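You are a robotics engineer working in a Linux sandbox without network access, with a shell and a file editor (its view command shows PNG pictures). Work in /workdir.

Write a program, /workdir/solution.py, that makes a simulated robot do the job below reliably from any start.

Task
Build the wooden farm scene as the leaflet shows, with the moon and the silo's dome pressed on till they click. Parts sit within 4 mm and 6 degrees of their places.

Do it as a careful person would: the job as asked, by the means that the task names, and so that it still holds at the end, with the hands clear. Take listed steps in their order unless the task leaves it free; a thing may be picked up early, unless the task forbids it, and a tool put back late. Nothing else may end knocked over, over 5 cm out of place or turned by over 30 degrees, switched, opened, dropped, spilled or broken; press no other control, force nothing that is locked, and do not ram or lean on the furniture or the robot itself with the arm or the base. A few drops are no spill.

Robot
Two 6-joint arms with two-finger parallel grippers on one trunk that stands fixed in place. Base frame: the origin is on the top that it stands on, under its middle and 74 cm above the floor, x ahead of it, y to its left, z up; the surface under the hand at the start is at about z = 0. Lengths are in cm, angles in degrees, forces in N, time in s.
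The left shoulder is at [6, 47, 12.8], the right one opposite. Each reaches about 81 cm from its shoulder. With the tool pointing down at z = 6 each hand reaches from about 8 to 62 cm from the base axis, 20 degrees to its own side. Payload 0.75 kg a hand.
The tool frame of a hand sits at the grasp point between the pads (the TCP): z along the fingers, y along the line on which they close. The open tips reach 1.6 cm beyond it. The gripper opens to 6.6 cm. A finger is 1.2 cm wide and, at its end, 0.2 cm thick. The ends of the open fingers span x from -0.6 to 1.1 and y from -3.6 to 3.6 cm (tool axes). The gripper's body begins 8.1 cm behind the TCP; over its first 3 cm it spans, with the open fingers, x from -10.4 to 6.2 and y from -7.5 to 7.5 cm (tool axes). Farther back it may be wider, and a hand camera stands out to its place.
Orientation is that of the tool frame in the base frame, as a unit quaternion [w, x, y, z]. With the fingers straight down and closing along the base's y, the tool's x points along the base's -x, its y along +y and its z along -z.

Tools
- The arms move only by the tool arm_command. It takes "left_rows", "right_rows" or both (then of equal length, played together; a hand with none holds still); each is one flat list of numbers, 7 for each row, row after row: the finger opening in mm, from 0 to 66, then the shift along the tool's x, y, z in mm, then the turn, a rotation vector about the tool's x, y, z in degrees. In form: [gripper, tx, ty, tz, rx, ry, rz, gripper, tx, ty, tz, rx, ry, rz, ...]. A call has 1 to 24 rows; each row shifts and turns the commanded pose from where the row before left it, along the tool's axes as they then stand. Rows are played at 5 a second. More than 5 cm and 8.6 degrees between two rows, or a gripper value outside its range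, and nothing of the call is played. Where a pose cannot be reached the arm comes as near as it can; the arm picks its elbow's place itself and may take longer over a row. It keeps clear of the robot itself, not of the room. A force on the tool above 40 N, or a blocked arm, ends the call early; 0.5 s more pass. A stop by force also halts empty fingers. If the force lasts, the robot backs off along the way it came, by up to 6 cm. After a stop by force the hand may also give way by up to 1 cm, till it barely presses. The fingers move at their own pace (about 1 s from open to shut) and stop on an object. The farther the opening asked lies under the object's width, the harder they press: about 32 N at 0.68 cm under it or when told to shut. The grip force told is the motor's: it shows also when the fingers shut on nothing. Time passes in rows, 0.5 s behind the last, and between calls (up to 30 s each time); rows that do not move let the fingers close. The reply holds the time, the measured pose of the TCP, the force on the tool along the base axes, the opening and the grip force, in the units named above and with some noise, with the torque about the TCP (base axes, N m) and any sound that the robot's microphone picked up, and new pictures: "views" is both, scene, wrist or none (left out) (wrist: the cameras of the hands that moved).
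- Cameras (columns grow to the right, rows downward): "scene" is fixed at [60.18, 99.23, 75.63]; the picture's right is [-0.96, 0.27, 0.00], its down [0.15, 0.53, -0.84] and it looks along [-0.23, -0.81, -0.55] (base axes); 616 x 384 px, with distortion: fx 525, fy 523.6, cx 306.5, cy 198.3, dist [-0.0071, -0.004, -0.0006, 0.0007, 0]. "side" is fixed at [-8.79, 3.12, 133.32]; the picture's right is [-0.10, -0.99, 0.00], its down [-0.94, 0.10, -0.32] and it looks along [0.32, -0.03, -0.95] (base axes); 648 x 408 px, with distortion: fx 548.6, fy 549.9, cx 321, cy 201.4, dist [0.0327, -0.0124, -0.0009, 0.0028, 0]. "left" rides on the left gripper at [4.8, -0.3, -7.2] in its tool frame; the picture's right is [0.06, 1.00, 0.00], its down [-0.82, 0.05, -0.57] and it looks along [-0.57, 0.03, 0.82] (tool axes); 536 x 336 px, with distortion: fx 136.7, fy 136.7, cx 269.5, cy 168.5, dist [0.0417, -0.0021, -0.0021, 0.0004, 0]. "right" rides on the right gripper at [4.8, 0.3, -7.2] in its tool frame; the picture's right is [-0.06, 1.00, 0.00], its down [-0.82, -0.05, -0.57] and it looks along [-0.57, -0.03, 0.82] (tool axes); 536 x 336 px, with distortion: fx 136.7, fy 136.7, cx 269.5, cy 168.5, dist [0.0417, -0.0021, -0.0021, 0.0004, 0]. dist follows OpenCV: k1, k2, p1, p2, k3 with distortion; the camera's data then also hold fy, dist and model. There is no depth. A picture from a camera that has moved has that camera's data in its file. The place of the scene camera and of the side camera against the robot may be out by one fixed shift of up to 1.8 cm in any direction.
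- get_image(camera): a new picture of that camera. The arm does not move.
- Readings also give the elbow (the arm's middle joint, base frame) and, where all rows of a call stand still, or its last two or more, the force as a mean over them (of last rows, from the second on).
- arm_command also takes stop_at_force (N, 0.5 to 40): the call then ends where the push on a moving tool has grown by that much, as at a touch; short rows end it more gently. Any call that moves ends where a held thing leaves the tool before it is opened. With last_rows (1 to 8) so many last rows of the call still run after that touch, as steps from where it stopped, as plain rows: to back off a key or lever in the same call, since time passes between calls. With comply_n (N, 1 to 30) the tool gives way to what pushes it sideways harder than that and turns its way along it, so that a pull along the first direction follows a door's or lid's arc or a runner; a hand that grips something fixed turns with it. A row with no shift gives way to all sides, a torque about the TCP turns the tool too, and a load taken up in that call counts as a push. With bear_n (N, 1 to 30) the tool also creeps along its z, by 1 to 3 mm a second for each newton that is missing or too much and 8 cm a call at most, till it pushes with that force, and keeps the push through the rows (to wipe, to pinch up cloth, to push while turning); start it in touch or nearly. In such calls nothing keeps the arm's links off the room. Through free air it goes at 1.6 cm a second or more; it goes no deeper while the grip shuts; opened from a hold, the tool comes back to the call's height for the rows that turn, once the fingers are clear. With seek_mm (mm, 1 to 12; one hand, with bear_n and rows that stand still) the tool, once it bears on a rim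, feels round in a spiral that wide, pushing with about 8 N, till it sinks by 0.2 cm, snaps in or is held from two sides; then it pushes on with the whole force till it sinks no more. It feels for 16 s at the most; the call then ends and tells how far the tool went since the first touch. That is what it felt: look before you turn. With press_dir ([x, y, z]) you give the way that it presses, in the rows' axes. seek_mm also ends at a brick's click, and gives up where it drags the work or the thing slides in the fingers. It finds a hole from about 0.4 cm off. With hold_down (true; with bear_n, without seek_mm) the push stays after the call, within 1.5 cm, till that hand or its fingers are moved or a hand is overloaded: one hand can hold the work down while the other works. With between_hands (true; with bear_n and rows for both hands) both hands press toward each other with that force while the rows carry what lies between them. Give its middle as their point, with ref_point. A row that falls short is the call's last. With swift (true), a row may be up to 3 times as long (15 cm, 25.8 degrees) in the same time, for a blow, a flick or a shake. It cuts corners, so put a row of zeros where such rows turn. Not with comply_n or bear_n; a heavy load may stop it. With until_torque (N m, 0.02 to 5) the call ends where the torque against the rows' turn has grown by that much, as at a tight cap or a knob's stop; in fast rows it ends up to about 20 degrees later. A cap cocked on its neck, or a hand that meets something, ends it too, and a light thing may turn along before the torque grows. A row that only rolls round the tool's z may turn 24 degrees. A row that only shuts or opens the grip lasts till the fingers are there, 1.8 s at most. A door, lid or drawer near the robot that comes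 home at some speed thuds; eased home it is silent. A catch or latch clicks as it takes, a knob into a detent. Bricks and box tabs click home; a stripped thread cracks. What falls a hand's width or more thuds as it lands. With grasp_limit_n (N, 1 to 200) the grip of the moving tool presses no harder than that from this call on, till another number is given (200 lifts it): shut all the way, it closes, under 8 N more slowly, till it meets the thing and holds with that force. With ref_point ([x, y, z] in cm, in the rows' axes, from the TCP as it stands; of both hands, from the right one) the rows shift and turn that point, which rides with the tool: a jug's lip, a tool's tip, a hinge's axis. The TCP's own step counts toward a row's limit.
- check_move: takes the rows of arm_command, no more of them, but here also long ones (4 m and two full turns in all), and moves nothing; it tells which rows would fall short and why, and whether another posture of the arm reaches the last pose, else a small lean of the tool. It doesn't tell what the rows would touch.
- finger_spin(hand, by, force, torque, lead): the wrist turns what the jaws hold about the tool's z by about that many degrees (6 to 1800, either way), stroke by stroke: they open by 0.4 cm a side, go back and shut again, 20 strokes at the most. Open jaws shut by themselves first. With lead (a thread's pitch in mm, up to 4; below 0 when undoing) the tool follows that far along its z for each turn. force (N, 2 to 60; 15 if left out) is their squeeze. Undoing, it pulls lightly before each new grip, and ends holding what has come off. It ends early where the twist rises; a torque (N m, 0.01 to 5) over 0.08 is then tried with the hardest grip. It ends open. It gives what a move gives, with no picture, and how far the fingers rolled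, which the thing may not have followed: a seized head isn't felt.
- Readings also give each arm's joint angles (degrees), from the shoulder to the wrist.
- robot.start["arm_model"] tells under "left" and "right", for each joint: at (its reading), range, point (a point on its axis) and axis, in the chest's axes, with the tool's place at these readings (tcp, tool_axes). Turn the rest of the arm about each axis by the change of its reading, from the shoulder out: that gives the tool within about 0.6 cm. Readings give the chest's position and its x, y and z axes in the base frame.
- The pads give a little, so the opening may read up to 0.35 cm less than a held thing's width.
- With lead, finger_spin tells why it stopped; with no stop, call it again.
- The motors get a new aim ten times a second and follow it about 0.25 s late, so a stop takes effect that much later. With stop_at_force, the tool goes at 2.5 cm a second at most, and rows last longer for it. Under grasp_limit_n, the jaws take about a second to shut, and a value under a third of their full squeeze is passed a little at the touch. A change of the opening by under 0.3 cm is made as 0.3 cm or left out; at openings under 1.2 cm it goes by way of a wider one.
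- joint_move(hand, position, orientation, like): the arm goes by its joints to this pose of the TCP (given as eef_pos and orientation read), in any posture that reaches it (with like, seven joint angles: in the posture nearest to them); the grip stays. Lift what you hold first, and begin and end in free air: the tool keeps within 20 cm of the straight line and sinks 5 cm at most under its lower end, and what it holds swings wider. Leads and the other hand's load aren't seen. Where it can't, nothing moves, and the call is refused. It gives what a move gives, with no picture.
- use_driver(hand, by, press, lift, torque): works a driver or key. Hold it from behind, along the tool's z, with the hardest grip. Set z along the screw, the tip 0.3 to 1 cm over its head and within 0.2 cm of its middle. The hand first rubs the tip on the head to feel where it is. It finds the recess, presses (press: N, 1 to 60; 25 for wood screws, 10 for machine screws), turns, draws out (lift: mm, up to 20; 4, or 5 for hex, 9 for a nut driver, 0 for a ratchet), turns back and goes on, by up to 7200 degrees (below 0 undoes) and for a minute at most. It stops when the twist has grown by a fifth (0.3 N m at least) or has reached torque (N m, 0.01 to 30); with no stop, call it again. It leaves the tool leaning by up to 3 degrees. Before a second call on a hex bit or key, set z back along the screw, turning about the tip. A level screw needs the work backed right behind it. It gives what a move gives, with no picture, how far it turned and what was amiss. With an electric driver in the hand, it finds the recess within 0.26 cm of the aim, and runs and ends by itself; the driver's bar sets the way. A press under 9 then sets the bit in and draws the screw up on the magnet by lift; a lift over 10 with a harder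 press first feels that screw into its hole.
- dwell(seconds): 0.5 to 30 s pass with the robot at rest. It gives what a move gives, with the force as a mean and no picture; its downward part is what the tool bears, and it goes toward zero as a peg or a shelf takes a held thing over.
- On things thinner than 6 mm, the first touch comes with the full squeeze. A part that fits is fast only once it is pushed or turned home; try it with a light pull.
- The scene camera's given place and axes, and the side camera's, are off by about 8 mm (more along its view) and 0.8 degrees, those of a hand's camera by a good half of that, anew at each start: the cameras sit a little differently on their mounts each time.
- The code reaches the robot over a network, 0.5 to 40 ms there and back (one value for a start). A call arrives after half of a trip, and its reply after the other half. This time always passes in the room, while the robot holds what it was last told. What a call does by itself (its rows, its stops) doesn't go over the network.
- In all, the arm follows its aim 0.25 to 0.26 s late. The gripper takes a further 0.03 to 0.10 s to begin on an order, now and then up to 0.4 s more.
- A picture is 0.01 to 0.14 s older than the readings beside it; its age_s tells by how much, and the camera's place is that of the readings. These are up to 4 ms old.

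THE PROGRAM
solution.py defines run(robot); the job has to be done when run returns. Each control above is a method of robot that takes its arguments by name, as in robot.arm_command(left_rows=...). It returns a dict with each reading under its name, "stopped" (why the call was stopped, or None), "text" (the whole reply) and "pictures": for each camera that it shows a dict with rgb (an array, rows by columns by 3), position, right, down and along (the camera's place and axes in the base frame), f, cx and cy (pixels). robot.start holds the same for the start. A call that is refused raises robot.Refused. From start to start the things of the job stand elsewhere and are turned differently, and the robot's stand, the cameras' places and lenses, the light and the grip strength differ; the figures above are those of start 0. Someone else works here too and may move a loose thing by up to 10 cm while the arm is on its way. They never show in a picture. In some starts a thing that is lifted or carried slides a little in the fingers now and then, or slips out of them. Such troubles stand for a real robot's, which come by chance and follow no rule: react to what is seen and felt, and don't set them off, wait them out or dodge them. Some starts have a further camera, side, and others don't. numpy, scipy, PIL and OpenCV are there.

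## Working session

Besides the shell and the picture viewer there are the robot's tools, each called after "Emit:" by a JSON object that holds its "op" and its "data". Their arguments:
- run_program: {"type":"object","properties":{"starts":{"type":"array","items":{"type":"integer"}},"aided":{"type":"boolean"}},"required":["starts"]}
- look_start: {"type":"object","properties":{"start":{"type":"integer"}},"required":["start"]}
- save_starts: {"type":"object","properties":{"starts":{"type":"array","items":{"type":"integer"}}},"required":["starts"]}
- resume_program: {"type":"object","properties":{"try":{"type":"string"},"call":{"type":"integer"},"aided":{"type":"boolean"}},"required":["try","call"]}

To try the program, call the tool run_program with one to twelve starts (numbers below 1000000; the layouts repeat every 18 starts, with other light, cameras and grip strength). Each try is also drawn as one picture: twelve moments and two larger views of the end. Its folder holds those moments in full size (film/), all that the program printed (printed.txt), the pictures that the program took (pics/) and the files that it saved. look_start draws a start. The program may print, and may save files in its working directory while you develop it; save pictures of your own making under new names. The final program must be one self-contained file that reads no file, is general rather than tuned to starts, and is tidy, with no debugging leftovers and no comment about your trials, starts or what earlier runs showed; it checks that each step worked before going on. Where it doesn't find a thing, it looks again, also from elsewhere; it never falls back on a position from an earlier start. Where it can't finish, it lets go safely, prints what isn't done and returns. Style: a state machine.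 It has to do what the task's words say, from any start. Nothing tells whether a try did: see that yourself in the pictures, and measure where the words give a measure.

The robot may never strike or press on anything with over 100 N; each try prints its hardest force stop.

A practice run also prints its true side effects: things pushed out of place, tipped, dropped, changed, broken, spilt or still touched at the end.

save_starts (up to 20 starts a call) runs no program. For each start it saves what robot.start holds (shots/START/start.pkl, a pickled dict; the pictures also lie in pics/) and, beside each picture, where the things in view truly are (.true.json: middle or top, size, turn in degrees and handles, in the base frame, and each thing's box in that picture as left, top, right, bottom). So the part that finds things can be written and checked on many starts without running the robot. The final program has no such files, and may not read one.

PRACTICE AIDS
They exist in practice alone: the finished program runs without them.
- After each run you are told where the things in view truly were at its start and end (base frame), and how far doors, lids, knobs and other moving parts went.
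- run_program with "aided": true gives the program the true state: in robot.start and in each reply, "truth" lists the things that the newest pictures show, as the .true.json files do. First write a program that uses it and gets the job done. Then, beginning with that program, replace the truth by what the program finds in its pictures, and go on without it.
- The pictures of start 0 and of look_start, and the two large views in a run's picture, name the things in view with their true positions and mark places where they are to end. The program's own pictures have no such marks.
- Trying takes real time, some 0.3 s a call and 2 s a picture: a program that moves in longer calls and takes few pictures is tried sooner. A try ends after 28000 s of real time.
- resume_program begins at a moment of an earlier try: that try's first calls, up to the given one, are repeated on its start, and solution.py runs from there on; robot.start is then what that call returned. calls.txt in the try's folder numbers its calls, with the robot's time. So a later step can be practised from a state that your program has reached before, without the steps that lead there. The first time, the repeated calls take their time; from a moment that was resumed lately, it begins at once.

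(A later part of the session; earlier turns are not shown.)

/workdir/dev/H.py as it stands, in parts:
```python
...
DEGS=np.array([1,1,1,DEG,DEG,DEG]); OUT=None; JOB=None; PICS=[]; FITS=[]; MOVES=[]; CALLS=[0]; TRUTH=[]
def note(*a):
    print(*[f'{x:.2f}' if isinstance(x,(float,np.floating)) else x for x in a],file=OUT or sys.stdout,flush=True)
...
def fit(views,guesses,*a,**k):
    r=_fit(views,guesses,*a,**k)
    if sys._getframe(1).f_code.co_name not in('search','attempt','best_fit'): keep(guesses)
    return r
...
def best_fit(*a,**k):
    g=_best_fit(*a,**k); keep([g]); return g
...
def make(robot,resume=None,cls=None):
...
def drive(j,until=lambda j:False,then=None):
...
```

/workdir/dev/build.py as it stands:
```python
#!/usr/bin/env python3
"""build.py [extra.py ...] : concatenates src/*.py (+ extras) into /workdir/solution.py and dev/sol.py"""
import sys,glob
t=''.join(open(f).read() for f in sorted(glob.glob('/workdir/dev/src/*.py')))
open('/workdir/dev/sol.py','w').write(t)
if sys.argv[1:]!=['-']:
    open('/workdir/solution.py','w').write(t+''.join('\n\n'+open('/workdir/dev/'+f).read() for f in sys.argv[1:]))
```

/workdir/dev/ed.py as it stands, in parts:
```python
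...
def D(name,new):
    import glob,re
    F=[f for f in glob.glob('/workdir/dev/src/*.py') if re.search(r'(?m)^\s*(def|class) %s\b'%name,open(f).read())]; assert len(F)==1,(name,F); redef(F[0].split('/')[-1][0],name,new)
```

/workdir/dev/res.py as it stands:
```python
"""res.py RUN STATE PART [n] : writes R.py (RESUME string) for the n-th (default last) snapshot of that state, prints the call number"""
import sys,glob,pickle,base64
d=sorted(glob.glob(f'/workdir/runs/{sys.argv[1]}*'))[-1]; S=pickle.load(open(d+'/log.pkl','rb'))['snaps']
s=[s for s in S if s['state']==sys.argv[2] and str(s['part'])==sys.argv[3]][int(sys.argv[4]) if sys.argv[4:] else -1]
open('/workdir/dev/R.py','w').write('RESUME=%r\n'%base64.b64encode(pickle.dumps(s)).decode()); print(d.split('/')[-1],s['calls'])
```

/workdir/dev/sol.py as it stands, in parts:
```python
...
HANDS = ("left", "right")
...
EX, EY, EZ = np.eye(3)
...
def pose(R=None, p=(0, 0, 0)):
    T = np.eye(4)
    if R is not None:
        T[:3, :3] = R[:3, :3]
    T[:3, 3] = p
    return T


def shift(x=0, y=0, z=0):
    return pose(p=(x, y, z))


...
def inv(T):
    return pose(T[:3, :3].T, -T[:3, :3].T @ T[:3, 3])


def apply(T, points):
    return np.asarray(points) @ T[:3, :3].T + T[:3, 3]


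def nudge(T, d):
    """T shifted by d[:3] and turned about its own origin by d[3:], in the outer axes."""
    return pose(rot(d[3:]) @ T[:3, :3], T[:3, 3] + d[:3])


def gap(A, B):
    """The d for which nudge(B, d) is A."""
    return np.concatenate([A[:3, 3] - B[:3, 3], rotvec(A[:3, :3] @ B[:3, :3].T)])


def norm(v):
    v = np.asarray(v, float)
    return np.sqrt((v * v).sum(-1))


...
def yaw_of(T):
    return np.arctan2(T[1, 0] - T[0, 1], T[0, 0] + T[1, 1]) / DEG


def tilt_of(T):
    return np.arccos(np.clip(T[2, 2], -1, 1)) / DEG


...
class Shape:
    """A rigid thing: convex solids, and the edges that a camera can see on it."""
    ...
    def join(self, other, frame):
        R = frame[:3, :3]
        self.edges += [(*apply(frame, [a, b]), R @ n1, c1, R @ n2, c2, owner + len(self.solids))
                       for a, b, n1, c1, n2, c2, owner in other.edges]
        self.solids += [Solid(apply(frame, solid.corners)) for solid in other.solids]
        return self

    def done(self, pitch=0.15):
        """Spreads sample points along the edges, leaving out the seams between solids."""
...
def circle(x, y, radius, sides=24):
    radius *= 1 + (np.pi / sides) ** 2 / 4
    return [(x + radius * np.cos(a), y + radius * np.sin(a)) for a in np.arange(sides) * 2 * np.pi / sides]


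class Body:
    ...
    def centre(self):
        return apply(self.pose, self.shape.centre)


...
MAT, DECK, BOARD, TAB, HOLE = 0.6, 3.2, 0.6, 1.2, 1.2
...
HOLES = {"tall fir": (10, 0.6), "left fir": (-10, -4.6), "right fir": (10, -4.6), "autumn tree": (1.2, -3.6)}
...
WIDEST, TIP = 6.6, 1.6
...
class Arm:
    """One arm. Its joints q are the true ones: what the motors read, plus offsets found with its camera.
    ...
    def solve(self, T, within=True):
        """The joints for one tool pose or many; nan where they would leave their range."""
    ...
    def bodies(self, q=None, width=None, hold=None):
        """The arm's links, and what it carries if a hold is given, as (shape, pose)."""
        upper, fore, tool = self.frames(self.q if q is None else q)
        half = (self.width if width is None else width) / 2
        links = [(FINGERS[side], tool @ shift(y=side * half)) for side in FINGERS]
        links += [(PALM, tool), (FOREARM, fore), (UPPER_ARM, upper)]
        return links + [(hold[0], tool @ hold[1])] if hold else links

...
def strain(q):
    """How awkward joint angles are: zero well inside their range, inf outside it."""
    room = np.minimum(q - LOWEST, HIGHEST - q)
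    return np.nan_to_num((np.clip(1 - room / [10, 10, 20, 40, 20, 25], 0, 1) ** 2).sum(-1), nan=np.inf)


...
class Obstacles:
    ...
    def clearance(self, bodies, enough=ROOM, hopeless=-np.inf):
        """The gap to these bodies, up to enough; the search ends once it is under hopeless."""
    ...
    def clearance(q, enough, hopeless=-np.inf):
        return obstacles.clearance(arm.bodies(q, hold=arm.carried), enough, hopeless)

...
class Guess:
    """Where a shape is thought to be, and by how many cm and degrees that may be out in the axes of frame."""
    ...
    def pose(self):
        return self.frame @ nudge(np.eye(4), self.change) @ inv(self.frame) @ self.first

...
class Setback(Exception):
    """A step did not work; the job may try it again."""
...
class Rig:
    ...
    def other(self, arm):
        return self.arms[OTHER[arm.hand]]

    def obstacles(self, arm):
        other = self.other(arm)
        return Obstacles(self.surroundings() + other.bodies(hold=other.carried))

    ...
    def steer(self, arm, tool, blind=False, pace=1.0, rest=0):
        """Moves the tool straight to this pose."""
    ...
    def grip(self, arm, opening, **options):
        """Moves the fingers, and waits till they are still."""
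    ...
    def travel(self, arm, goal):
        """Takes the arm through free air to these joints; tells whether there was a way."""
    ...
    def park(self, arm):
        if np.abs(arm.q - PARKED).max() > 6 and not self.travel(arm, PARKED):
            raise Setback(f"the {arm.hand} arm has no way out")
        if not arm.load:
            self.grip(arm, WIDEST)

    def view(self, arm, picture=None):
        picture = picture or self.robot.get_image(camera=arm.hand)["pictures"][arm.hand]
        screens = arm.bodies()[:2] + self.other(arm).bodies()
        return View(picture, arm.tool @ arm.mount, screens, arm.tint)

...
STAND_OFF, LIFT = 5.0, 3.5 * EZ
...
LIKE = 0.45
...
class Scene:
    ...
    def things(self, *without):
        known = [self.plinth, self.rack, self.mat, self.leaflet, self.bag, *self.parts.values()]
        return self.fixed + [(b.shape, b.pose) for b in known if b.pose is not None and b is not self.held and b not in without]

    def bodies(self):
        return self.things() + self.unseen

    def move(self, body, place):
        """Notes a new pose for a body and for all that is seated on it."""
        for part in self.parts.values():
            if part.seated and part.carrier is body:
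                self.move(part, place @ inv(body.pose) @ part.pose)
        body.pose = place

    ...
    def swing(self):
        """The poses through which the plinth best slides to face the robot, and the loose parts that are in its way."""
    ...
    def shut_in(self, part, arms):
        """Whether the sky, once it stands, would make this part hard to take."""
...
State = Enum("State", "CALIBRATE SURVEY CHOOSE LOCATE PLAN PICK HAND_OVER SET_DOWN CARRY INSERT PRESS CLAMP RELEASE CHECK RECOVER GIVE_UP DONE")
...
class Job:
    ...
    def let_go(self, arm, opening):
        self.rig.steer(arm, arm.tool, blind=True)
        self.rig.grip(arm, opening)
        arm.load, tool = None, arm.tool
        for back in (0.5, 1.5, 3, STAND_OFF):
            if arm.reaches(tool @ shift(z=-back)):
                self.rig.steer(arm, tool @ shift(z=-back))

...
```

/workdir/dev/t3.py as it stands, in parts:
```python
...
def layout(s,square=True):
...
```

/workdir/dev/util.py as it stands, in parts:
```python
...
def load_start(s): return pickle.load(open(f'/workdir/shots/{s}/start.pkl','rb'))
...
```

```bash
cd /workdir/dev && python3 - <<'EOF'
from ed import *
S('CHOOSE LOCATE PLAN','CHOOSE TURN LOCATE PLAN')
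S("""MOON_PEG = shift(""","""# The fingers can hold the plinth across the barn's peg and the silo's.
PEG_GRIP, PEG_SPAN = shift(-3.76, -0.34, 0.55) @ turn(EZ, -71.9), 6.19
MOON_PEG = shift(""")
D('choose','''
    def choose(self):
        """The leaflet's next part; but first the plinth has to face the robot, and nothing may be left behind it."""
        if not self.due:
            return State.FINISH
        self.part, *later = self.due
        if self.part.name == "sky" and abs(self.scene.askew) > SQUARE:
            self.part = next(iter(self.scene.swing()[1]), None)
        elif self.part.name == "sky":
            self.part = next((p for p in later if p.pose is not None and self.scene.shut_in(p, self.arms)), self.part)
        return State.LOCATE if self.part else State.TURN

    def find_plinth(self, views):
        """Measures the plinth anew. Returns by how many cm it has moved."""
        before = self.plinth.pose
        if not self.scene.refind_plinth(views):
            raise Setback("the plinth is not where it was")
        return norm(apply(self.plinth.pose - before, self.plinth.shape.corners)).max()

    def turn(self):
        """Takes the plinth by two of its pegs and slides it round, as far as one grasp allows."""
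        rig, plinth = self.rig, self.plinth
        path = self.scene.swing()[0]
        arm, grasp, count = towing(self.arms, path, Obstacles(self.scene.things(plinth)))
        note("NB tow", arm.hand, count, len(path), round(180 - tilt_of(grasp)))
        rig.park(rig.other(arm))
        rig.grip(arm, WIDEST)
        if not count or not rig.travel(arm, arm.solve(plinth.pose @ grasp @ shift(z=-STAND_OFF))):
            raise Setback("there is no way to the plinth")
        if self.find_plinth([rig.view(arm)]) > 1:
            return State.CHOOSE
        for back in (STAND_OFF, 3.5, 2.2, 1.5, 1.1, 0.5, 0):
            rig.steer(arm, plinth.pose @ grasp @ shift(z=-back))
        rig.grip(arm, 0)
        note("grip", arm.width, arm.squeeze, gap(inv(plinth.pose @ grasp) @ arm.tool, np.eye(4)) / DEGS)
        for place in path[2:count:2]:
            if abs(arm.width - PEG_SPAN + 0.1) > 0.4:
                raise Setback("the fingers have lost the plinth's pegs")
            rig.steer(arm, place @ grasp, blind=True)
            note("tow", gap(place @ grasp, arm.tool) / DEGS, arm.width, arm.force)
        plinth.pose = level(arm.tool @ inv(grasp), DECK)
        self.let_go(arm, WIDEST)
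        note("turned", self.find_plinth([rig.view(arm)]), self.scene.askew, plinth.pose[:3, 3])
        return State.CHOOSE
''')
S('RECOVER GIVE_UP DONE','RECOVER GIVE_UP FINISH DONE')
S('PATIENCE = 3\n','PATIENCE, SQUARE = 3, 8\n')
S("""def wrap(degrees""","""def level(T, height):
    return shift(*T[:2, 3], height) @ turn(EZ, yaw_of(T))


def wrap(degrees""")
S("""    level = shift(*plinth[:2, 3], DECK) @ turn(EZ, yaw_of(plinth))
""","""    plinth = level(plinth, DECK)
""")
S("nudge(level, x[24:])","nudge(plinth, x[24:])")
S("nudge(level, (x","nudge(plinth, (x")
S("""def relay(takes""",'''def towing(arms, path, obstacles):
    """The arm and the grasp on the plinth's pegs that get farthest along this path, and how far that is."""
    options = []
    for arm, side, slant in itertools.product(arms, (0, 180), range(-30, 31, 10)):
        grasp = PEG_GRIP @ turn(EZ, side) @ turn(EY, 180 + slant) @ shift(-0.3, 0, 0.3 - TIP - abs(slant) / 120)
        efforts = []
        for place in path:
            joints = arm.solve(np.array([place @ grasp @ shift(z=-back) for back in (0, STAND_OFF)]))
            if strain(joints).max() > 1 or obstacles.clearance(arm.bodies(joints[0], WIDEST), 1.5) < 1.5:
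                break
            efforts.append(strain(joints).max())
        options.append((len(efforts) - max(efforts, default=0) - abs(slant) / 10, arm, grasp, len(efforts)))
    return max(options, key=lambda option: option[0])[1:]


def relay(takes''')
S("""    def ground(self""",'''    def refind_plinth(self, views):
        """Fits the plinth, with all that stands on it, where it was or else round about; tells whether it is found."""
        plinth, built = self.plinth, [part for part in self.parts.values() if part.seated]
        whole, others = Shape(), self.things(plinth, *built)
        for body in (plinth, *built):
            whole.join(body.shape, inv(plinth.pose) @ body.pose)
        guesses = [best_fit(views, whole.done(), [plinth.pose], (1, 1, 0.05, 0.1, 0.1, 5), others)]
        for x, y in [(0, 0), *circle(0, 0, 5, 6), *circle(0, 0, 10, 12)] if guesses[0].quality < 0.55 else ():
            guesses.append(Guess(whole, shift(x, y) @ plinth.pose, (3, 3, 0.05, 0.1, 0.1, 15)))
            fit(views, guesses[-1:], others, (30, 20, 12, 8, 5, 3, 2, 1.5), 3)
        best = max(guesses, key=lambda guess: guess.quality)
        note("plinth", guesses[0].quality, best.quality, gap(best.pose, plinth.pose) / DEGS)
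        if best.quality > LIKE:
            self.move(plinth, best.pose)
        return best.quality > LIKE

    def ground(self''')
D('give_up','''
    def give_up(self):
        print(f"Stopped because {self.trouble}. Not done: {', '.join(part.name for part in self.due)}.")
        return State.DONE

    def finish(self):
        for arm in self.arms:
            self.rig.park(arm)
        return State.DONE
''')
S("return State.LOCATE if part else State.SURVEY if self.calibrated else State.CALIBRATE","return State.LOCATE if part else State.SURVEY if self.calibrated else State.CALIBRATE")
EOF
cat > r1.py <<'EOF'
def run(robot):
    drive(make(robot,globals().get('RESUME')),lambda j:j.state is State.LOCATE and j.part.name=='sky')
EOF
python3 build.py H.py r1.py && cat > x.py <<'EOF'
from t3 import *
arms=[Arm(h,load_start(0)) for h in HANDS]
for s in (7,9,14,15,17):
    S=layout(s,False)
    for k in range(4):
        if abs(S.askew)<8: break
        path,b=S.swing(); a,g,c=towing(arms,path,Obstacles(S.things(S.plinth))); S.plinth.pose=path[c-1]
        print(s,a.hand,c,len(path),round(180-tilt_of(g)),S.plinth.pose[:3,3],round(S.askew))
S=layout(10); print({n:p.centre.round().tolist() for n,p in S.parts.items() if n in HOLES},S.rack.pose[:3,3])
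EOF
python3 x.py
```

```text
7 left 30 30 0 [32.  -1.3  3.2] 0
9 left 29 29 20 [32.9 -1.5  3.2] 0
14 left 29 29 0 [33.2  1.9  3.2] 0
15 right 29 46 20 [33.2  0.9  3.2] 58
15 left 23 23 0 [33.2  0.9  3.2] 0
17 left 32 32 0 [33.   0.8  3.2] 0
{'tall fir': [50.0, -5.0, 5.0], 'left fir': [40.0, -33.0, 4.0], 'right fir': [63.0, -31.0, 1.0], 'autumn tree': [49.0, -34.0, 3.0]} [44.5 30.   0. ]
```

Emit:
{"op": "run_program", "data": {"starts": [43,45,51], "aided": true}}

```text
start 43: the program ran to its end; ended at 612 s after 359 calls; force stops 0; side effects: farm base is still touched; picture: runs/027_start43/film.png
truly, at the start (base frame, cm): farm plinth middle [29.0, 2.7, 2.5], turned 1.0 degrees; night sky panel middle [46.6, 25.0, 8.4], turned -90.0 degrees; wide hill middle [39.5, 25.0, 5.3], turned -90.0 degrees; dark green hill middle [33.0, 31.5, 3.7], turned -90.0 degrees; ploughed hill middle [33.0, 18.5, 3.4], turned -90.0 degrees; picket fence middle [26.5, 31.0, 2.6], turned -90.0 degrees; picket fence middle [26.5, 20.0, 2.6], turned -90.0 degrees; wooden cow middle [20.0, 25.4, 3.0], turned -90.0 degrees; tall fir middle [49.4, -0.1, 5.0], turned 60.0 degrees; short fir middle [40.7, -32.8, 4.0], turned -81.0 degrees; short fir middle [49.5, -28.4, 4.0], turned 49.0 degrees; autumn tree middle [46.0, -38.8, 3.3], turned -19.0 degrees; wooden barn middle [47.8, -7.2, 2.8], turned 16.0 degrees; barn roof middle [9.6, -27.7, 1.5], turned 99.0 degrees; wooden house middle [32.5, -41.4, 3.0], turned -146.0 degrees; house roof middle [24.9, -28.0, 2.1], turned 2.0 degrees
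truly, at the end (base frame, cm): farm plinth middle [30.1, -2.9, 2.5], turned -4.0 degrees; night sky panel middle [46.6, 25.0, 8.4], turned -90.0 degrees; wide hill middle [39.5, 25.0, 5.3], turned -90.0 degrees; dark green hill middle [33.0, 31.5, 3.7], turned -90.0 degrees; ploughed hill middle [33.0, 18.5, 3.4], turned -90.0 degrees; picket fence middle [26.5, 31.0, 2.6], turned -90.0 degrees; picket fence middle [26.5, 20.0, 2.6], turned -90.0 degrees; wooden cow middle [20.0, 25.4, 3.0], turned -90.0 degrees; tall fir middle [49.4, -0.1, 5.0], turned 60.0 degrees; short fir middle [40.7, -32.8, 4.0], turned -81.0 degrees; short fir middle [49.5, -28.4, 4.0], turned 49.0 degrees; autumn tree middle [46.0, -38.8, 3.3], turned -19.0 degrees; wooden barn middle [47.8, -7.2, 2.8], turned 16.0 degrees; barn roof middle [9.6, -27.7, 1.5], turned 99.0 degrees; wooden house middle [32.5, -41.4, 3.0], turned -146.0 degrees; house roof middle [24.9, -28.0, 2.1], turned 2.0 degrees
Stopped because the left arm was stopped on its way. Not done: sky, moon, wide hill, ploughed hill, green hill, house, silo, barn, house roof, dome, barn roof, tall fir, left fir, right fir, autumn tree, cow, left fence, right fence.

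start 45: the program ran to its end; ended at 577 s after 326 calls; force stops 0; side effects: farm base is still touched; picture: runs/027_start45/film.png
truly, at the start (base frame, cm): farm plinth middle [40.9, -3.5, 2.5], turned -175.0 degrees; night sky panel middle [51.6, 25.0, 8.4], turned -90.0 degrees; wide hill middle [44.5, 25.0, 5.3], turned -90.0 degrees; dark green hill middle [38.0, 31.5, 3.7], turned -90.0 degrees; ploughed hill middle [38.0, 18.5, 3.4], turned -90.0 degrees; picket fence middle [31.5, 31.0, 2.6], turned -90.0 degrees; picket fence middle [31.5, 20.0, 2.6], turned -90.0 degrees; wooden cow middle [25.0, 25.4, 3.0], turned -90.0 degrees; tall fir middle [47.9, -19.8, 5.0], turned 77.0 degrees; short fir middle [51.3, -40.9, 4.0], turned -124.0 degrees; short fir middle [53.5, -30.8, 4.0], turned 140.0 degrees; autumn tree middle [40.5, -39.0, 3.3], turned 57.0 degrees; wooden barn middle [41.5, -22.0, 2.8], turned -90.0 degrees; barn roof middle [33.0, -22.0, 2.1], turned -90.0 degrees; wooden house middle [34.8, -27.9, 3.0], turned 4.0 degrees; house roof middle [19.7, -27.9, 1.8], turned 82.0 degrees
truly, at the end (base frame, cm): farm plinth middle [30.2, 2.3, 2.5], turned -119.0 degrees; night sky panel middle [51.6, 25.0, 8.4], turned -90.0 degrees; wide hill middle [44.5, 25.0, 5.3], turned -90.0 degrees; dark green hill middle [38.0, 31.5, 3.7], turned -90.0 degrees; ploughed hill middle [38.0, 18.6, 3.4], turned -89.0 degrees; picket fence middle [31.5, 31.0, 2.6], turned -90.0 degrees; picket fence middle [31.5, 20.0, 2.6], turned -90.0 degrees; wooden cow middle [25.0, 25.3, 3.0], turned -90.0 degrees; tall fir middle [47.9, -19.8, 5.0], turned 77.0 degrees; short fir middle [51.3, -40.9, 4.0], turned -124.0 degrees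; short fir middle [53.5, -30.8, 4.0], turned 140.0 degrees; autumn tree middle [40.5, -39.0, 3.3], turned 57.0 degrees; wooden barn middle [41.5, -22.0, 2.8], turned -90.0 degrees; barn roof middle [33.0, -22.0, 2.1], turned -90.0 degrees; wooden house middle [34.8, -27.9, 3.0], turned 4.0 degrees; house roof middle [19.7, -27.9, 1.8], turned 82.0 degrees
Stopped because the left arm was stopped on its way. Not done: sky, moon, wide hill, ploughed hill, green hill, house, silo, barn, house roof, dome, barn roof, tall fir, left fir, right fir, autumn tree, cow, left fence, right fence.

start 51: the program ran to its end; ended at 593 s after 333 calls; force stops 0; side effects: none; picture: runs/027_start51/film.png
truly, at the start (base frame, cm): farm plinth middle [38.2, 1.9, 2.5], turned 100.0 degrees; night sky panel middle [51.6, 30.0, 8.4], turned -90.0 degrees; wide hill middle [44.5, 30.0, 5.3], turned -90.0 degrees; dark green hill middle [38.0, 36.5, 3.7], turned -90.0 degrees; ploughed hill middle [38.0, 23.5, 3.4], turned -90.0 degrees; picket fence middle [31.5, 36.0, 2.6], turned -90.0 degrees; picket fence middle [31.5, 25.0, 2.6], turned -90.0 degrees; wooden cow middle [25.0, 30.4, 3.0], turned -90.0 degrees; tall fir middle [53.8, -4.1, 5.0], turned 135.0 degrees; short fir middle [37.5, -23.1, 4.0], turned -179.0 degrees; short fir middle [54.3, -21.4, 4.0], turned 60.0 degrees; autumn tree middle [54.5, -36.2, 3.3], turned -114.0 degrees; wooden barn middle [41.5, -17.0, 2.8], turned -90.0 degrees; barn roof middle [32.5, -35.3, 2.1], turned 68.0 degrees; wooden house middle [44.5, -27.2, 3.0], turned 42.0 degrees; house roof middle [13.2, -19.4, 1.5], turned -90.0 degrees
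truly, at the end (base frame, cm): farm plinth middle [32.9, 2.5, 2.5], turned 106.0 degrees; night sky panel middle [51.6, 30.0, 8.4], turned -90.0 degrees; wide hill middle [44.5, 30.0, 5.3], turned -90.0 degrees; dark green hill middle [38.0, 36.5, 3.7], turned -90.0 degrees; ploughed hill middle [38.0, 23.5, 3.4], turned -90.0 degrees; picket fence middle [31.5, 36.0, 2.6], turned -90.0 degrees; picket fence middle [31.5, 25.0, 2.6], turned -90.0 degrees; wooden cow middle [25.0, 30.4, 3.0], turned -90.0 degrees; tall fir middle [53.8, -4.1, 5.0], turned 135.0 degrees; short fir middle [37.5, -23.1, 4.0], turned -179.0 degrees; short fir middle [54.3, -21.4, 4.0], turned 60.0 degrees; autumn tree middle [54.5, -36.2, 3.3], turned -114.0 degrees; wooden barn middle [41.5, -17.0, 2.8], turned -90.0 degrees; barn roof middle [32.5, -35.3, 2.1], turned 68.0 degrees; wooden house middle [44.5, -27.2, 3.0], turned 42.0 degrees; house roof middle [13.2, -19.4, 1.5], turned -90.0 degrees
Stopped because the left arm was stopped on its way. Not done: sky, moon, wide hill, ploughed hill, green hill, house, silo, barn, house roof, dome, barn roof, tall fir, left fir, right fir, autumn tree, cow, left fence, right fence.
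```

```bash
cd /workdir/dev && for s in 43 45; do grep -v '^found\|^rack' ../runs/027_start$s/notes.txt | cut -c1-170 | head -42; echo; done
```

```text
== CALIBRATE None call 2 cpu 1
== SURVEY None call 58 cpu 8
== CHOOSE None call 103 cpu 30
== TURN None call 103 cpu 31
NB tow left 30 30 0
plinth 0.95 0.95 [ 0.01 -0.04  0.02 -0.03  0.08 -0.22]
grip 6.14 29.80 [ 0.   -0.01  0.    0.09  0.15  0.01]
tow [-1.03 -0.73 -0.   -0.73 -0.19 -1.42] 6.16 [-3.1 17.   2.8]
tow [-1.   -0.78  0.02 -0.95 -0.32 -1.51] 6.16 [-4.5 18.8  3.2]
tow [-1.08 -0.35  0.01 -0.03  0.04 -3.31] 6.14 [  7.7 -13.9  -0.4]
tow [-0.92 -0.32  0.02  0.36  0.36 -1.28] 5.93 [  7.2 -12.4  -0.5]
tow [-0.61 -0.07  0.03  0.3  -0.05 -2.1 ] 5.74 [  8.2 -18.2  -1.3]
STOPPED 123 stopped in row 3 (left hand): the held thing left the tool; the commanded pose is now the measured one
SETBACK TURN None the left arm was stopped on its way
== RECOVER None call 123 cpu 33
== SURVEY None call 130 cpu 33
== CHOOSE None call 182 cpu 34
== TURN None call 182 cpu 36
NB tow left 30 30 0
plinth 0.28 0.94 [-0.3  -2.48 -0.01 -0.06  0.04  0.99]
== CHOOSE None call 187 cpu 38
== TURN None call 187 cpu 40
NB tow left 30 30 0
plinth 0.97 0.97 [ 0.04  0.01  0.01 -0.04  0.05  0.04]
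grip 6.14 30.30 [ 0.14 -0.03  0.21 -0.06  0.54  0.12]
tow [-0.14 -0.48  0.17 -0.69 -0.36 -0.49] 6.16 [-6.6 18.5  1.2]
tow [-0.15 -0.43  0.17 -0.69 -0.36 -0.49] 6.14 [-6.2 19.1  1.9]
tow [-0.23 -0.02  0.19 -0.26 -0.08 -2.42] 6.16 [  7.2 -16.9  -1.6]
tow [-0.1   0.    0.18 -0.03  0.08 -0.47] 5.93 [  5.6 -10.6  -4.3]
tow [ 0.12  0.17  0.18 -0.19 -0.21 -1.21] 5.74 [  7.4 -17.9  -1.5]
STOPPED 205 stopped in row 3 (left hand): the held thing left the tool; the commanded pose is now the measured one
SETBACK TURN None the left arm was stopped on its way
== RECOVER None call 205 cpu 42
== SURVEY None call 212 cpu 42
== CHOOSE None call 264 cpu 43
== TURN None call 264 cpu 44
NB tow left 30 30 0
plinth 0.97 0.97 [-0.04  0.34  0.01 -0.02  0.02 -1.63]
grip 6.14 30.10 [ 0.02 -0.02  0.05  0.04  0.16  0.15]
tow [-0.14 -0.29  0.02 -0.54 -0.32  0.13] 6.16 [-5.8 18.1  1.5]
tow [-0.14 -0.29  0.02 -0.6  -0.42  0.13] 6.14 [-5.5 18.9  0. ]
tow [-0.16 -0.04  0.02  0.16 -0.09 -2.89] 6.16 [  6.6 -15.9  -0.8]

== CALIBRATE None call 2 cpu 1
== SURVEY None call 57 cpu 8
== CHOOSE None call 91 cpu 27
== TURN None call 91 cpu 28
NB tow left 28 28 20
plinth 0.90 0.90 [-0.01 -0.01 -0.    0.06 -0.03 -0.03]
grip 6.14 32.30 [-0.12  0.02  0.12 -0.05 -0.3   0.1 ]
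tow [-1.44 -0.74  0.08  0.11  0.55 -1.82] 6.14 [ 17.  -17.1  -0.5]
tow [-1.66 -0.88  0.09  0.22  0.6  -1.94] 6.14 [ 16.3 -15.5  -1. ]
tow [-1.49 -0.66  0.08  0.03  0.63 -1.07] 6.14 [ 13.7 -13.3  -1.5]
tow [-0.71 -0.23  0.12 -0.41  0.75  0.97] 6.14 [ 11.1 -13.5  -1.6]
tow [-0.26 -0.09  0.11 -0.71  0.88  2.29] 6.14 [  8.7 -12.7  -1.2]
tow [-0.01  0.18  0.12 -0.27  0.41  1.01] 6.09 [  8.7 -16.4  -3.5]
STOPPED 112 stopped in row 3 (left hand): the held thing left the tool; the commanded pose is now the measured one
SETBACK TURN None the left arm was stopped on its way
== RECOVER None call 112 cpu 30
== SURVEY None call 119 cpu 30
== CHOOSE None call 164 cpu 30
== TURN None call 164 cpu 32
NB tow left 28 28 20
plinth 0.05 0.96 [-8.77  3.35 -0.    0.02 -0.04 24.05]
== CHOOSE None call 167 cpu 34
== TURN None call 167 cpu 35
NB tow right 24 24 0
plinth 0.97 0.97 [-0.05  0.1  -0.05 -0.17 -0.03 -0.21]
grip 6.14 32.60 [ 0.13 -0.06  0.12  0.1   0.1   0.04]
tow [ 0.92 -0.65  0.15 -0.2  -0.07 -0.93] 6.14 [11.4 21.   0. ]
tow [ 0.09 -0.1   0.12 -0.24  0.09 -0.16] 6.14 [12.5 20.7  0.1]
tow [-0.14  0.21  0.12  0.03 -0.05  2.45] 6.14 [ -9.1 -14.6   0.3]
tow [-0.62  0.63  0.13  0.58 -0.06  2.45] 6.14 [ -8.3 -17.2  -0.5]
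tow [-0.22  0.45  0.13  0.34 -0.03  2.68] 6.14 [ -8.9 -19.3   0.2]
tow [-0.31  0.3   0.14  0.52 -0.2   3.42] 6.16 [ -9.2 -17.5  -0.7]
tow [-1.08  0.53  0.27  0.2   0.14  1.78] 5.94 [11.6 14.2  7.7]
STOPPED 189 stopped in row 4 (right hand): the held thing left the tool; the commanded pose is now the measured one
SETBACK TURN None the right arm was stopped on its way
== RECOVER None call 189 cpu 37
== SURVEY None call 196 cpu 37
== CHOOSE None call 237 cpu 37
== TURN None call 237 cpu 39
NB tow right 24 24 0
plinth 0.10 0.97 [-0.46 -1.43 -0.04 -0.16 -0.07 28.13]
== CHOOSE None call 240 cpu 41
```

```bash
cd /workdir/dev && python3 - <<'EOF'
from ed import *
S("""        for place in path[2:count:2]:
            if abs(arm.width - PEG_SPAN + 0.1) > 0.4:
                raise Setback("the fingers have lost the plinth's pegs")
            rig.steer(arm, place @ grasp, blind=True)
            note("tow", gap(place @ grasp, arm.tool) / DEGS, arm.width, arm.force)
        plinth.pose = level(arm.tool @ inv(grasp), DECK)
""","""        pull = 0
        for place in [plinth.pose] * 4 + path[(count - 1) % 2:count:2]:
            if abs(arm.width - PEG_SPAN) > 0.2:
                break
            pull = min(3, pull + DECK + 0.5 - (arm.tool @ inv(grasp))[2, 3])
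            rig.steer(arm, shift(z=pull) @ place @ grasp, blind=True)
            plinth.pose = level(arm.tool @ inv(grasp), DECK)
            note("tow", pull, gap(place @ grasp, arm.tool) / DEGS, arm.width, arm.force)
        rig.steer(arm, plinth.pose @ grasp, blind=True)
""")
S("Takes the plinth by two of its pegs and slides it round, as far as one grasp allows.","Eases the plinth off the mat by two of its pegs and brings it round, as far as one grasp allows.")
EOF
python3 res.py 027_start43 TURN None 0; python3 build.py H.py R.py r1.py
```

```text
027_start43 103
```

Emit:
{"op": "resume_program", "data": {"try": "027_start43", "call": 103, "aided": true}}

```text
start 43: the program ran to its end; ended at 345 s after 113 calls; force stops 0; side effects: none; picture: runs/028_start43/film.png
truly, at the start (base frame, cm): farm plinth middle [29.0, 2.7, 2.5], turned 1.0 degrees; night sky panel middle [46.6, 25.0, 8.4], turned -90.0 degrees; wide hill middle [39.5, 25.0, 5.3], turned -90.0 degrees; dark green hill middle [33.0, 31.5, 3.7], turned -90.0 degrees; ploughed hill middle [33.0, 18.5, 3.4], turned -90.0 degrees; picket fence middle [26.5, 31.0, 2.6], turned -90.0 degrees; picket fence middle [26.5, 20.0, 2.6], turned -90.0 degrees; wooden cow middle [20.0, 25.4, 3.0], turned -90.0 degrees; tall fir middle [49.4, -0.1, 5.0], turned 60.0 degrees; short fir middle [40.7, -32.8, 4.0], turned -81.0 degrees; short fir middle [49.5, -28.4, 4.0], turned 49.0 degrees; autumn tree middle [46.0, -38.8, 3.3], turned -19.0 degrees; wooden barn middle [47.8, -7.2, 2.8], turned 16.0 degrees; barn roof middle [9.6, -27.7, 1.5], turned 99.0 degrees; wooden house middle [32.5, -41.4, 3.0], turned -146.0 degrees; house roof middle [24.9, -28.0, 2.1], turned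 2.0 degrees
truly, at the end (base frame, cm): farm plinth middle [31.7, -1.6, 2.5], turned -89.0 degrees; night sky panel middle [46.6, 25.0, 8.4], turned -90.0 degrees; wide hill middle [39.5, 25.0, 5.3], turned -90.0 degrees; dark green hill middle [33.0, 31.5, 3.7], turned -90.0 degrees; ploughed hill middle [33.0, 18.5, 3.4], turned -90.0 degrees; picket fence middle [26.5, 31.0, 2.6], turned -90.0 degrees; picket fence middle [26.5, 20.0, 2.6], turned -90.0 degrees; wooden cow middle [20.0, 25.4, 3.0], turned -90.0 degrees; tall fir middle [49.4, -0.1, 5.0], turned 60.0 degrees; short fir middle [40.7, -32.8, 4.0], turned -81.0 degrees; short fir middle [49.5, -28.4, 4.0], turned 49.0 degrees; autumn tree middle [46.0, -38.8, 3.3], turned -19.0 degrees; wooden barn middle [47.8, -7.2, 2.8], turned 16.0 degrees; barn roof middle [9.6, -27.7, 1.5], turned 99.0 degrees; wooden house middle [32.5, -41.4, 3.0], turned -146.0 degrees; house roof middle [24.9, -28.0, 2.1], turned 2.0 degrees
```

```bash
cd /workdir/dev && ./n | cut -c1-150 | head -60
```

```text
== TURN None call 103 cpu 1
NB tow left 30 30 0
plinth 0.96 0.96 [ 0. -0.03 0.01 -0.06 0.08 -0.05]
grip 6.14 29.50 [ 0.03 -0.01 0.04 0.05 -0.23 0.18]
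tow 0.64 [ 0.1 -0.29 0.03 -0.46 -0.2 0.5 ] 6.14 [ -1.2 1.7 -10.1]
tow 1.29 [ 0.13 -0.4 -0.2 -1. -0.4 0.5 ] 6.14 [ 0.3 -2. -13.2]
tow 1.71 [ 0.11 -0.41 -0.44 -1.22 -0.52 0.5 ] 6.14 [ 0.6 -2.9 -13.3]
tow 1.89 [ 0.14 -0.4 -0.5 -1.22 -0.52 0.5 ] 6.14 [ 0.8 -2.8 -13.8]
tow 2.02 [ 0.17 -0.36 -1.27 -0.79 -0.29 -0.02] 6.16 [-5.4 14.4 -8.9]
tow 1.38 [ 0.05 -0.41 -0.59 -0.85 -0.39 -0.43] 6.14 [-5.9 15.6 -7.5]
tow 1.42 [ 0.04 -0.38 -0.59 -0.85 -0.39 -0.43] 6.14 [-6. 17.8 -7.6]
tow 1.46 [-0.1 -0.43 -0.1 -1.37 -0.35 -1.47] 6.14 [ 7.9 -19.8 -8.1]
tow 2.00 [-0.01 -0.41 -0.45 -1.3 -0.43 -0.47] 6.14 [ 7.3 -15.6 -9.7]
tow 2.20 [-0.01 -0.4 -0.74 -1.59 -0.52 -0.23] 6.12 [ 6.9 -19.6 -10.6]
tow 2.14 [-0.12 -0.39 -0.71 -1.58 -0.6 -0.28] 6.10 [ 7.2 -18.9 -8.9]
tow 2.13 [-0.04 -0.48 -0.71 -1.41 -0.56 -0.38] 6.08 [ 9.1 -19.2 -9.4]
tow 2.12 [-0.05 -0.42 -1.32 -0.79 -0.44 -0.45] 6.06 [-5.8 13.8 -6.7]
STOPPED 131 stopped in row 3 (left hand): the held thing left the tool; the commanded pose is now the measured one
SETBACK TURN None the left arm was stopped on its way
== RECOVER None call 131 cpu 3
== SURVEY None call 131 cpu 3
== CHOOSE None call 176 cpu 3
== TURN None call 176 cpu 4
NB tow left 18 18 0
plinth 0.96 0.96 [ 1.05 0.2 -0.07 -0.12 0.09 10.15]
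== CHOOSE None call 181 cpu 5
== TURN None call 181 cpu 6
NB tow left 20 20 0
plinth 0.97 0.97 [-0. -0. -0.02 -0.05 0.06 0.01]
grip 6.14 29.40 [ 0.03 -0. 0.04 -0.06 0.02 -0.17]
tow 0.63 [ 0.04 -0.21 -0.08 -0.69 -0.12 -0.01] 6.14 [ -0.1 0.9 -10.5]
tow 1.17 [ 0.12 -0.32 -0.18 -1.14 -0.28 -0.07] 6.14 [ 0.3 -0.8 -12.1]
tow 1.64 [ 0.18 -0.44 -0.34 -1.52 -0.53 -0.16] 6.14 [ 1.1 -2. -12.4]
tow 1.97 [ 0.18 -0.41 -0.58 -1.68 -0.5 -0.16] 6.14 [ 1.3 -3.4 -12.7]
tow 2.06 [ 0.02 -0.41 -0.64 -1.75 -0.67 -0.42] 6.16 [ 8.7 -19.4 -9.5]
tow 2.10 [ 0.15 -0.34 -0.66 -1.72 -0.51 -0.74] 6.14 [ 7.4 -18.2 -9.6]
tow 2.11 [ 0.15 -0.34 -0.66 -1.72 -0.51 -0.74] 6.14 [ 7.8 -18.1 -8.9]
tow 2.12 [ 0.15 -0.37 -1.29 -1.05 -0.21 -0.66] 6.16 [-6. 14.5 -8. ]
tow 1.46 [-0.06 -0.47 -0.68 -1.21 -0.02 -0.82] 6.16 [-7.5 16.9 -7.5]
tow 1.41 [ 0.05 -0.19 -0.61 -1. -0.17 -0.42] 6.14 [-3. 5.5 -5. ]
tow 1.43 [ 0.15 -0.19 -0.6 -0.98 -0.15 -0.57] 6.14 [-3.4 6.1 -5.2]
tow 1.47 [ 0.13 -0.17 -0.76 -1.22 -0.14 -0.65] 6.14 [-4.7 10.8 -6.4]
tow 1.36 [ 0.3 -0.18 -0.6 -1.08 -0.22 0.27] 6.14 [-7.7 15.2 -6.8]
tow 1.40 [ 0.45 0.04 -0.18 -1.11 -0.67 0.73] 6.16 [ 8.6 -17.3 -8.2]
plinth 0.96 0.96 [ 0.14 0.09 -0.08 -0.09 0.12 1.52]
turned 0.57 -0.79 [32.01 -1.4 3.12]
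== CHOOSE None call 216 cpu 8
```

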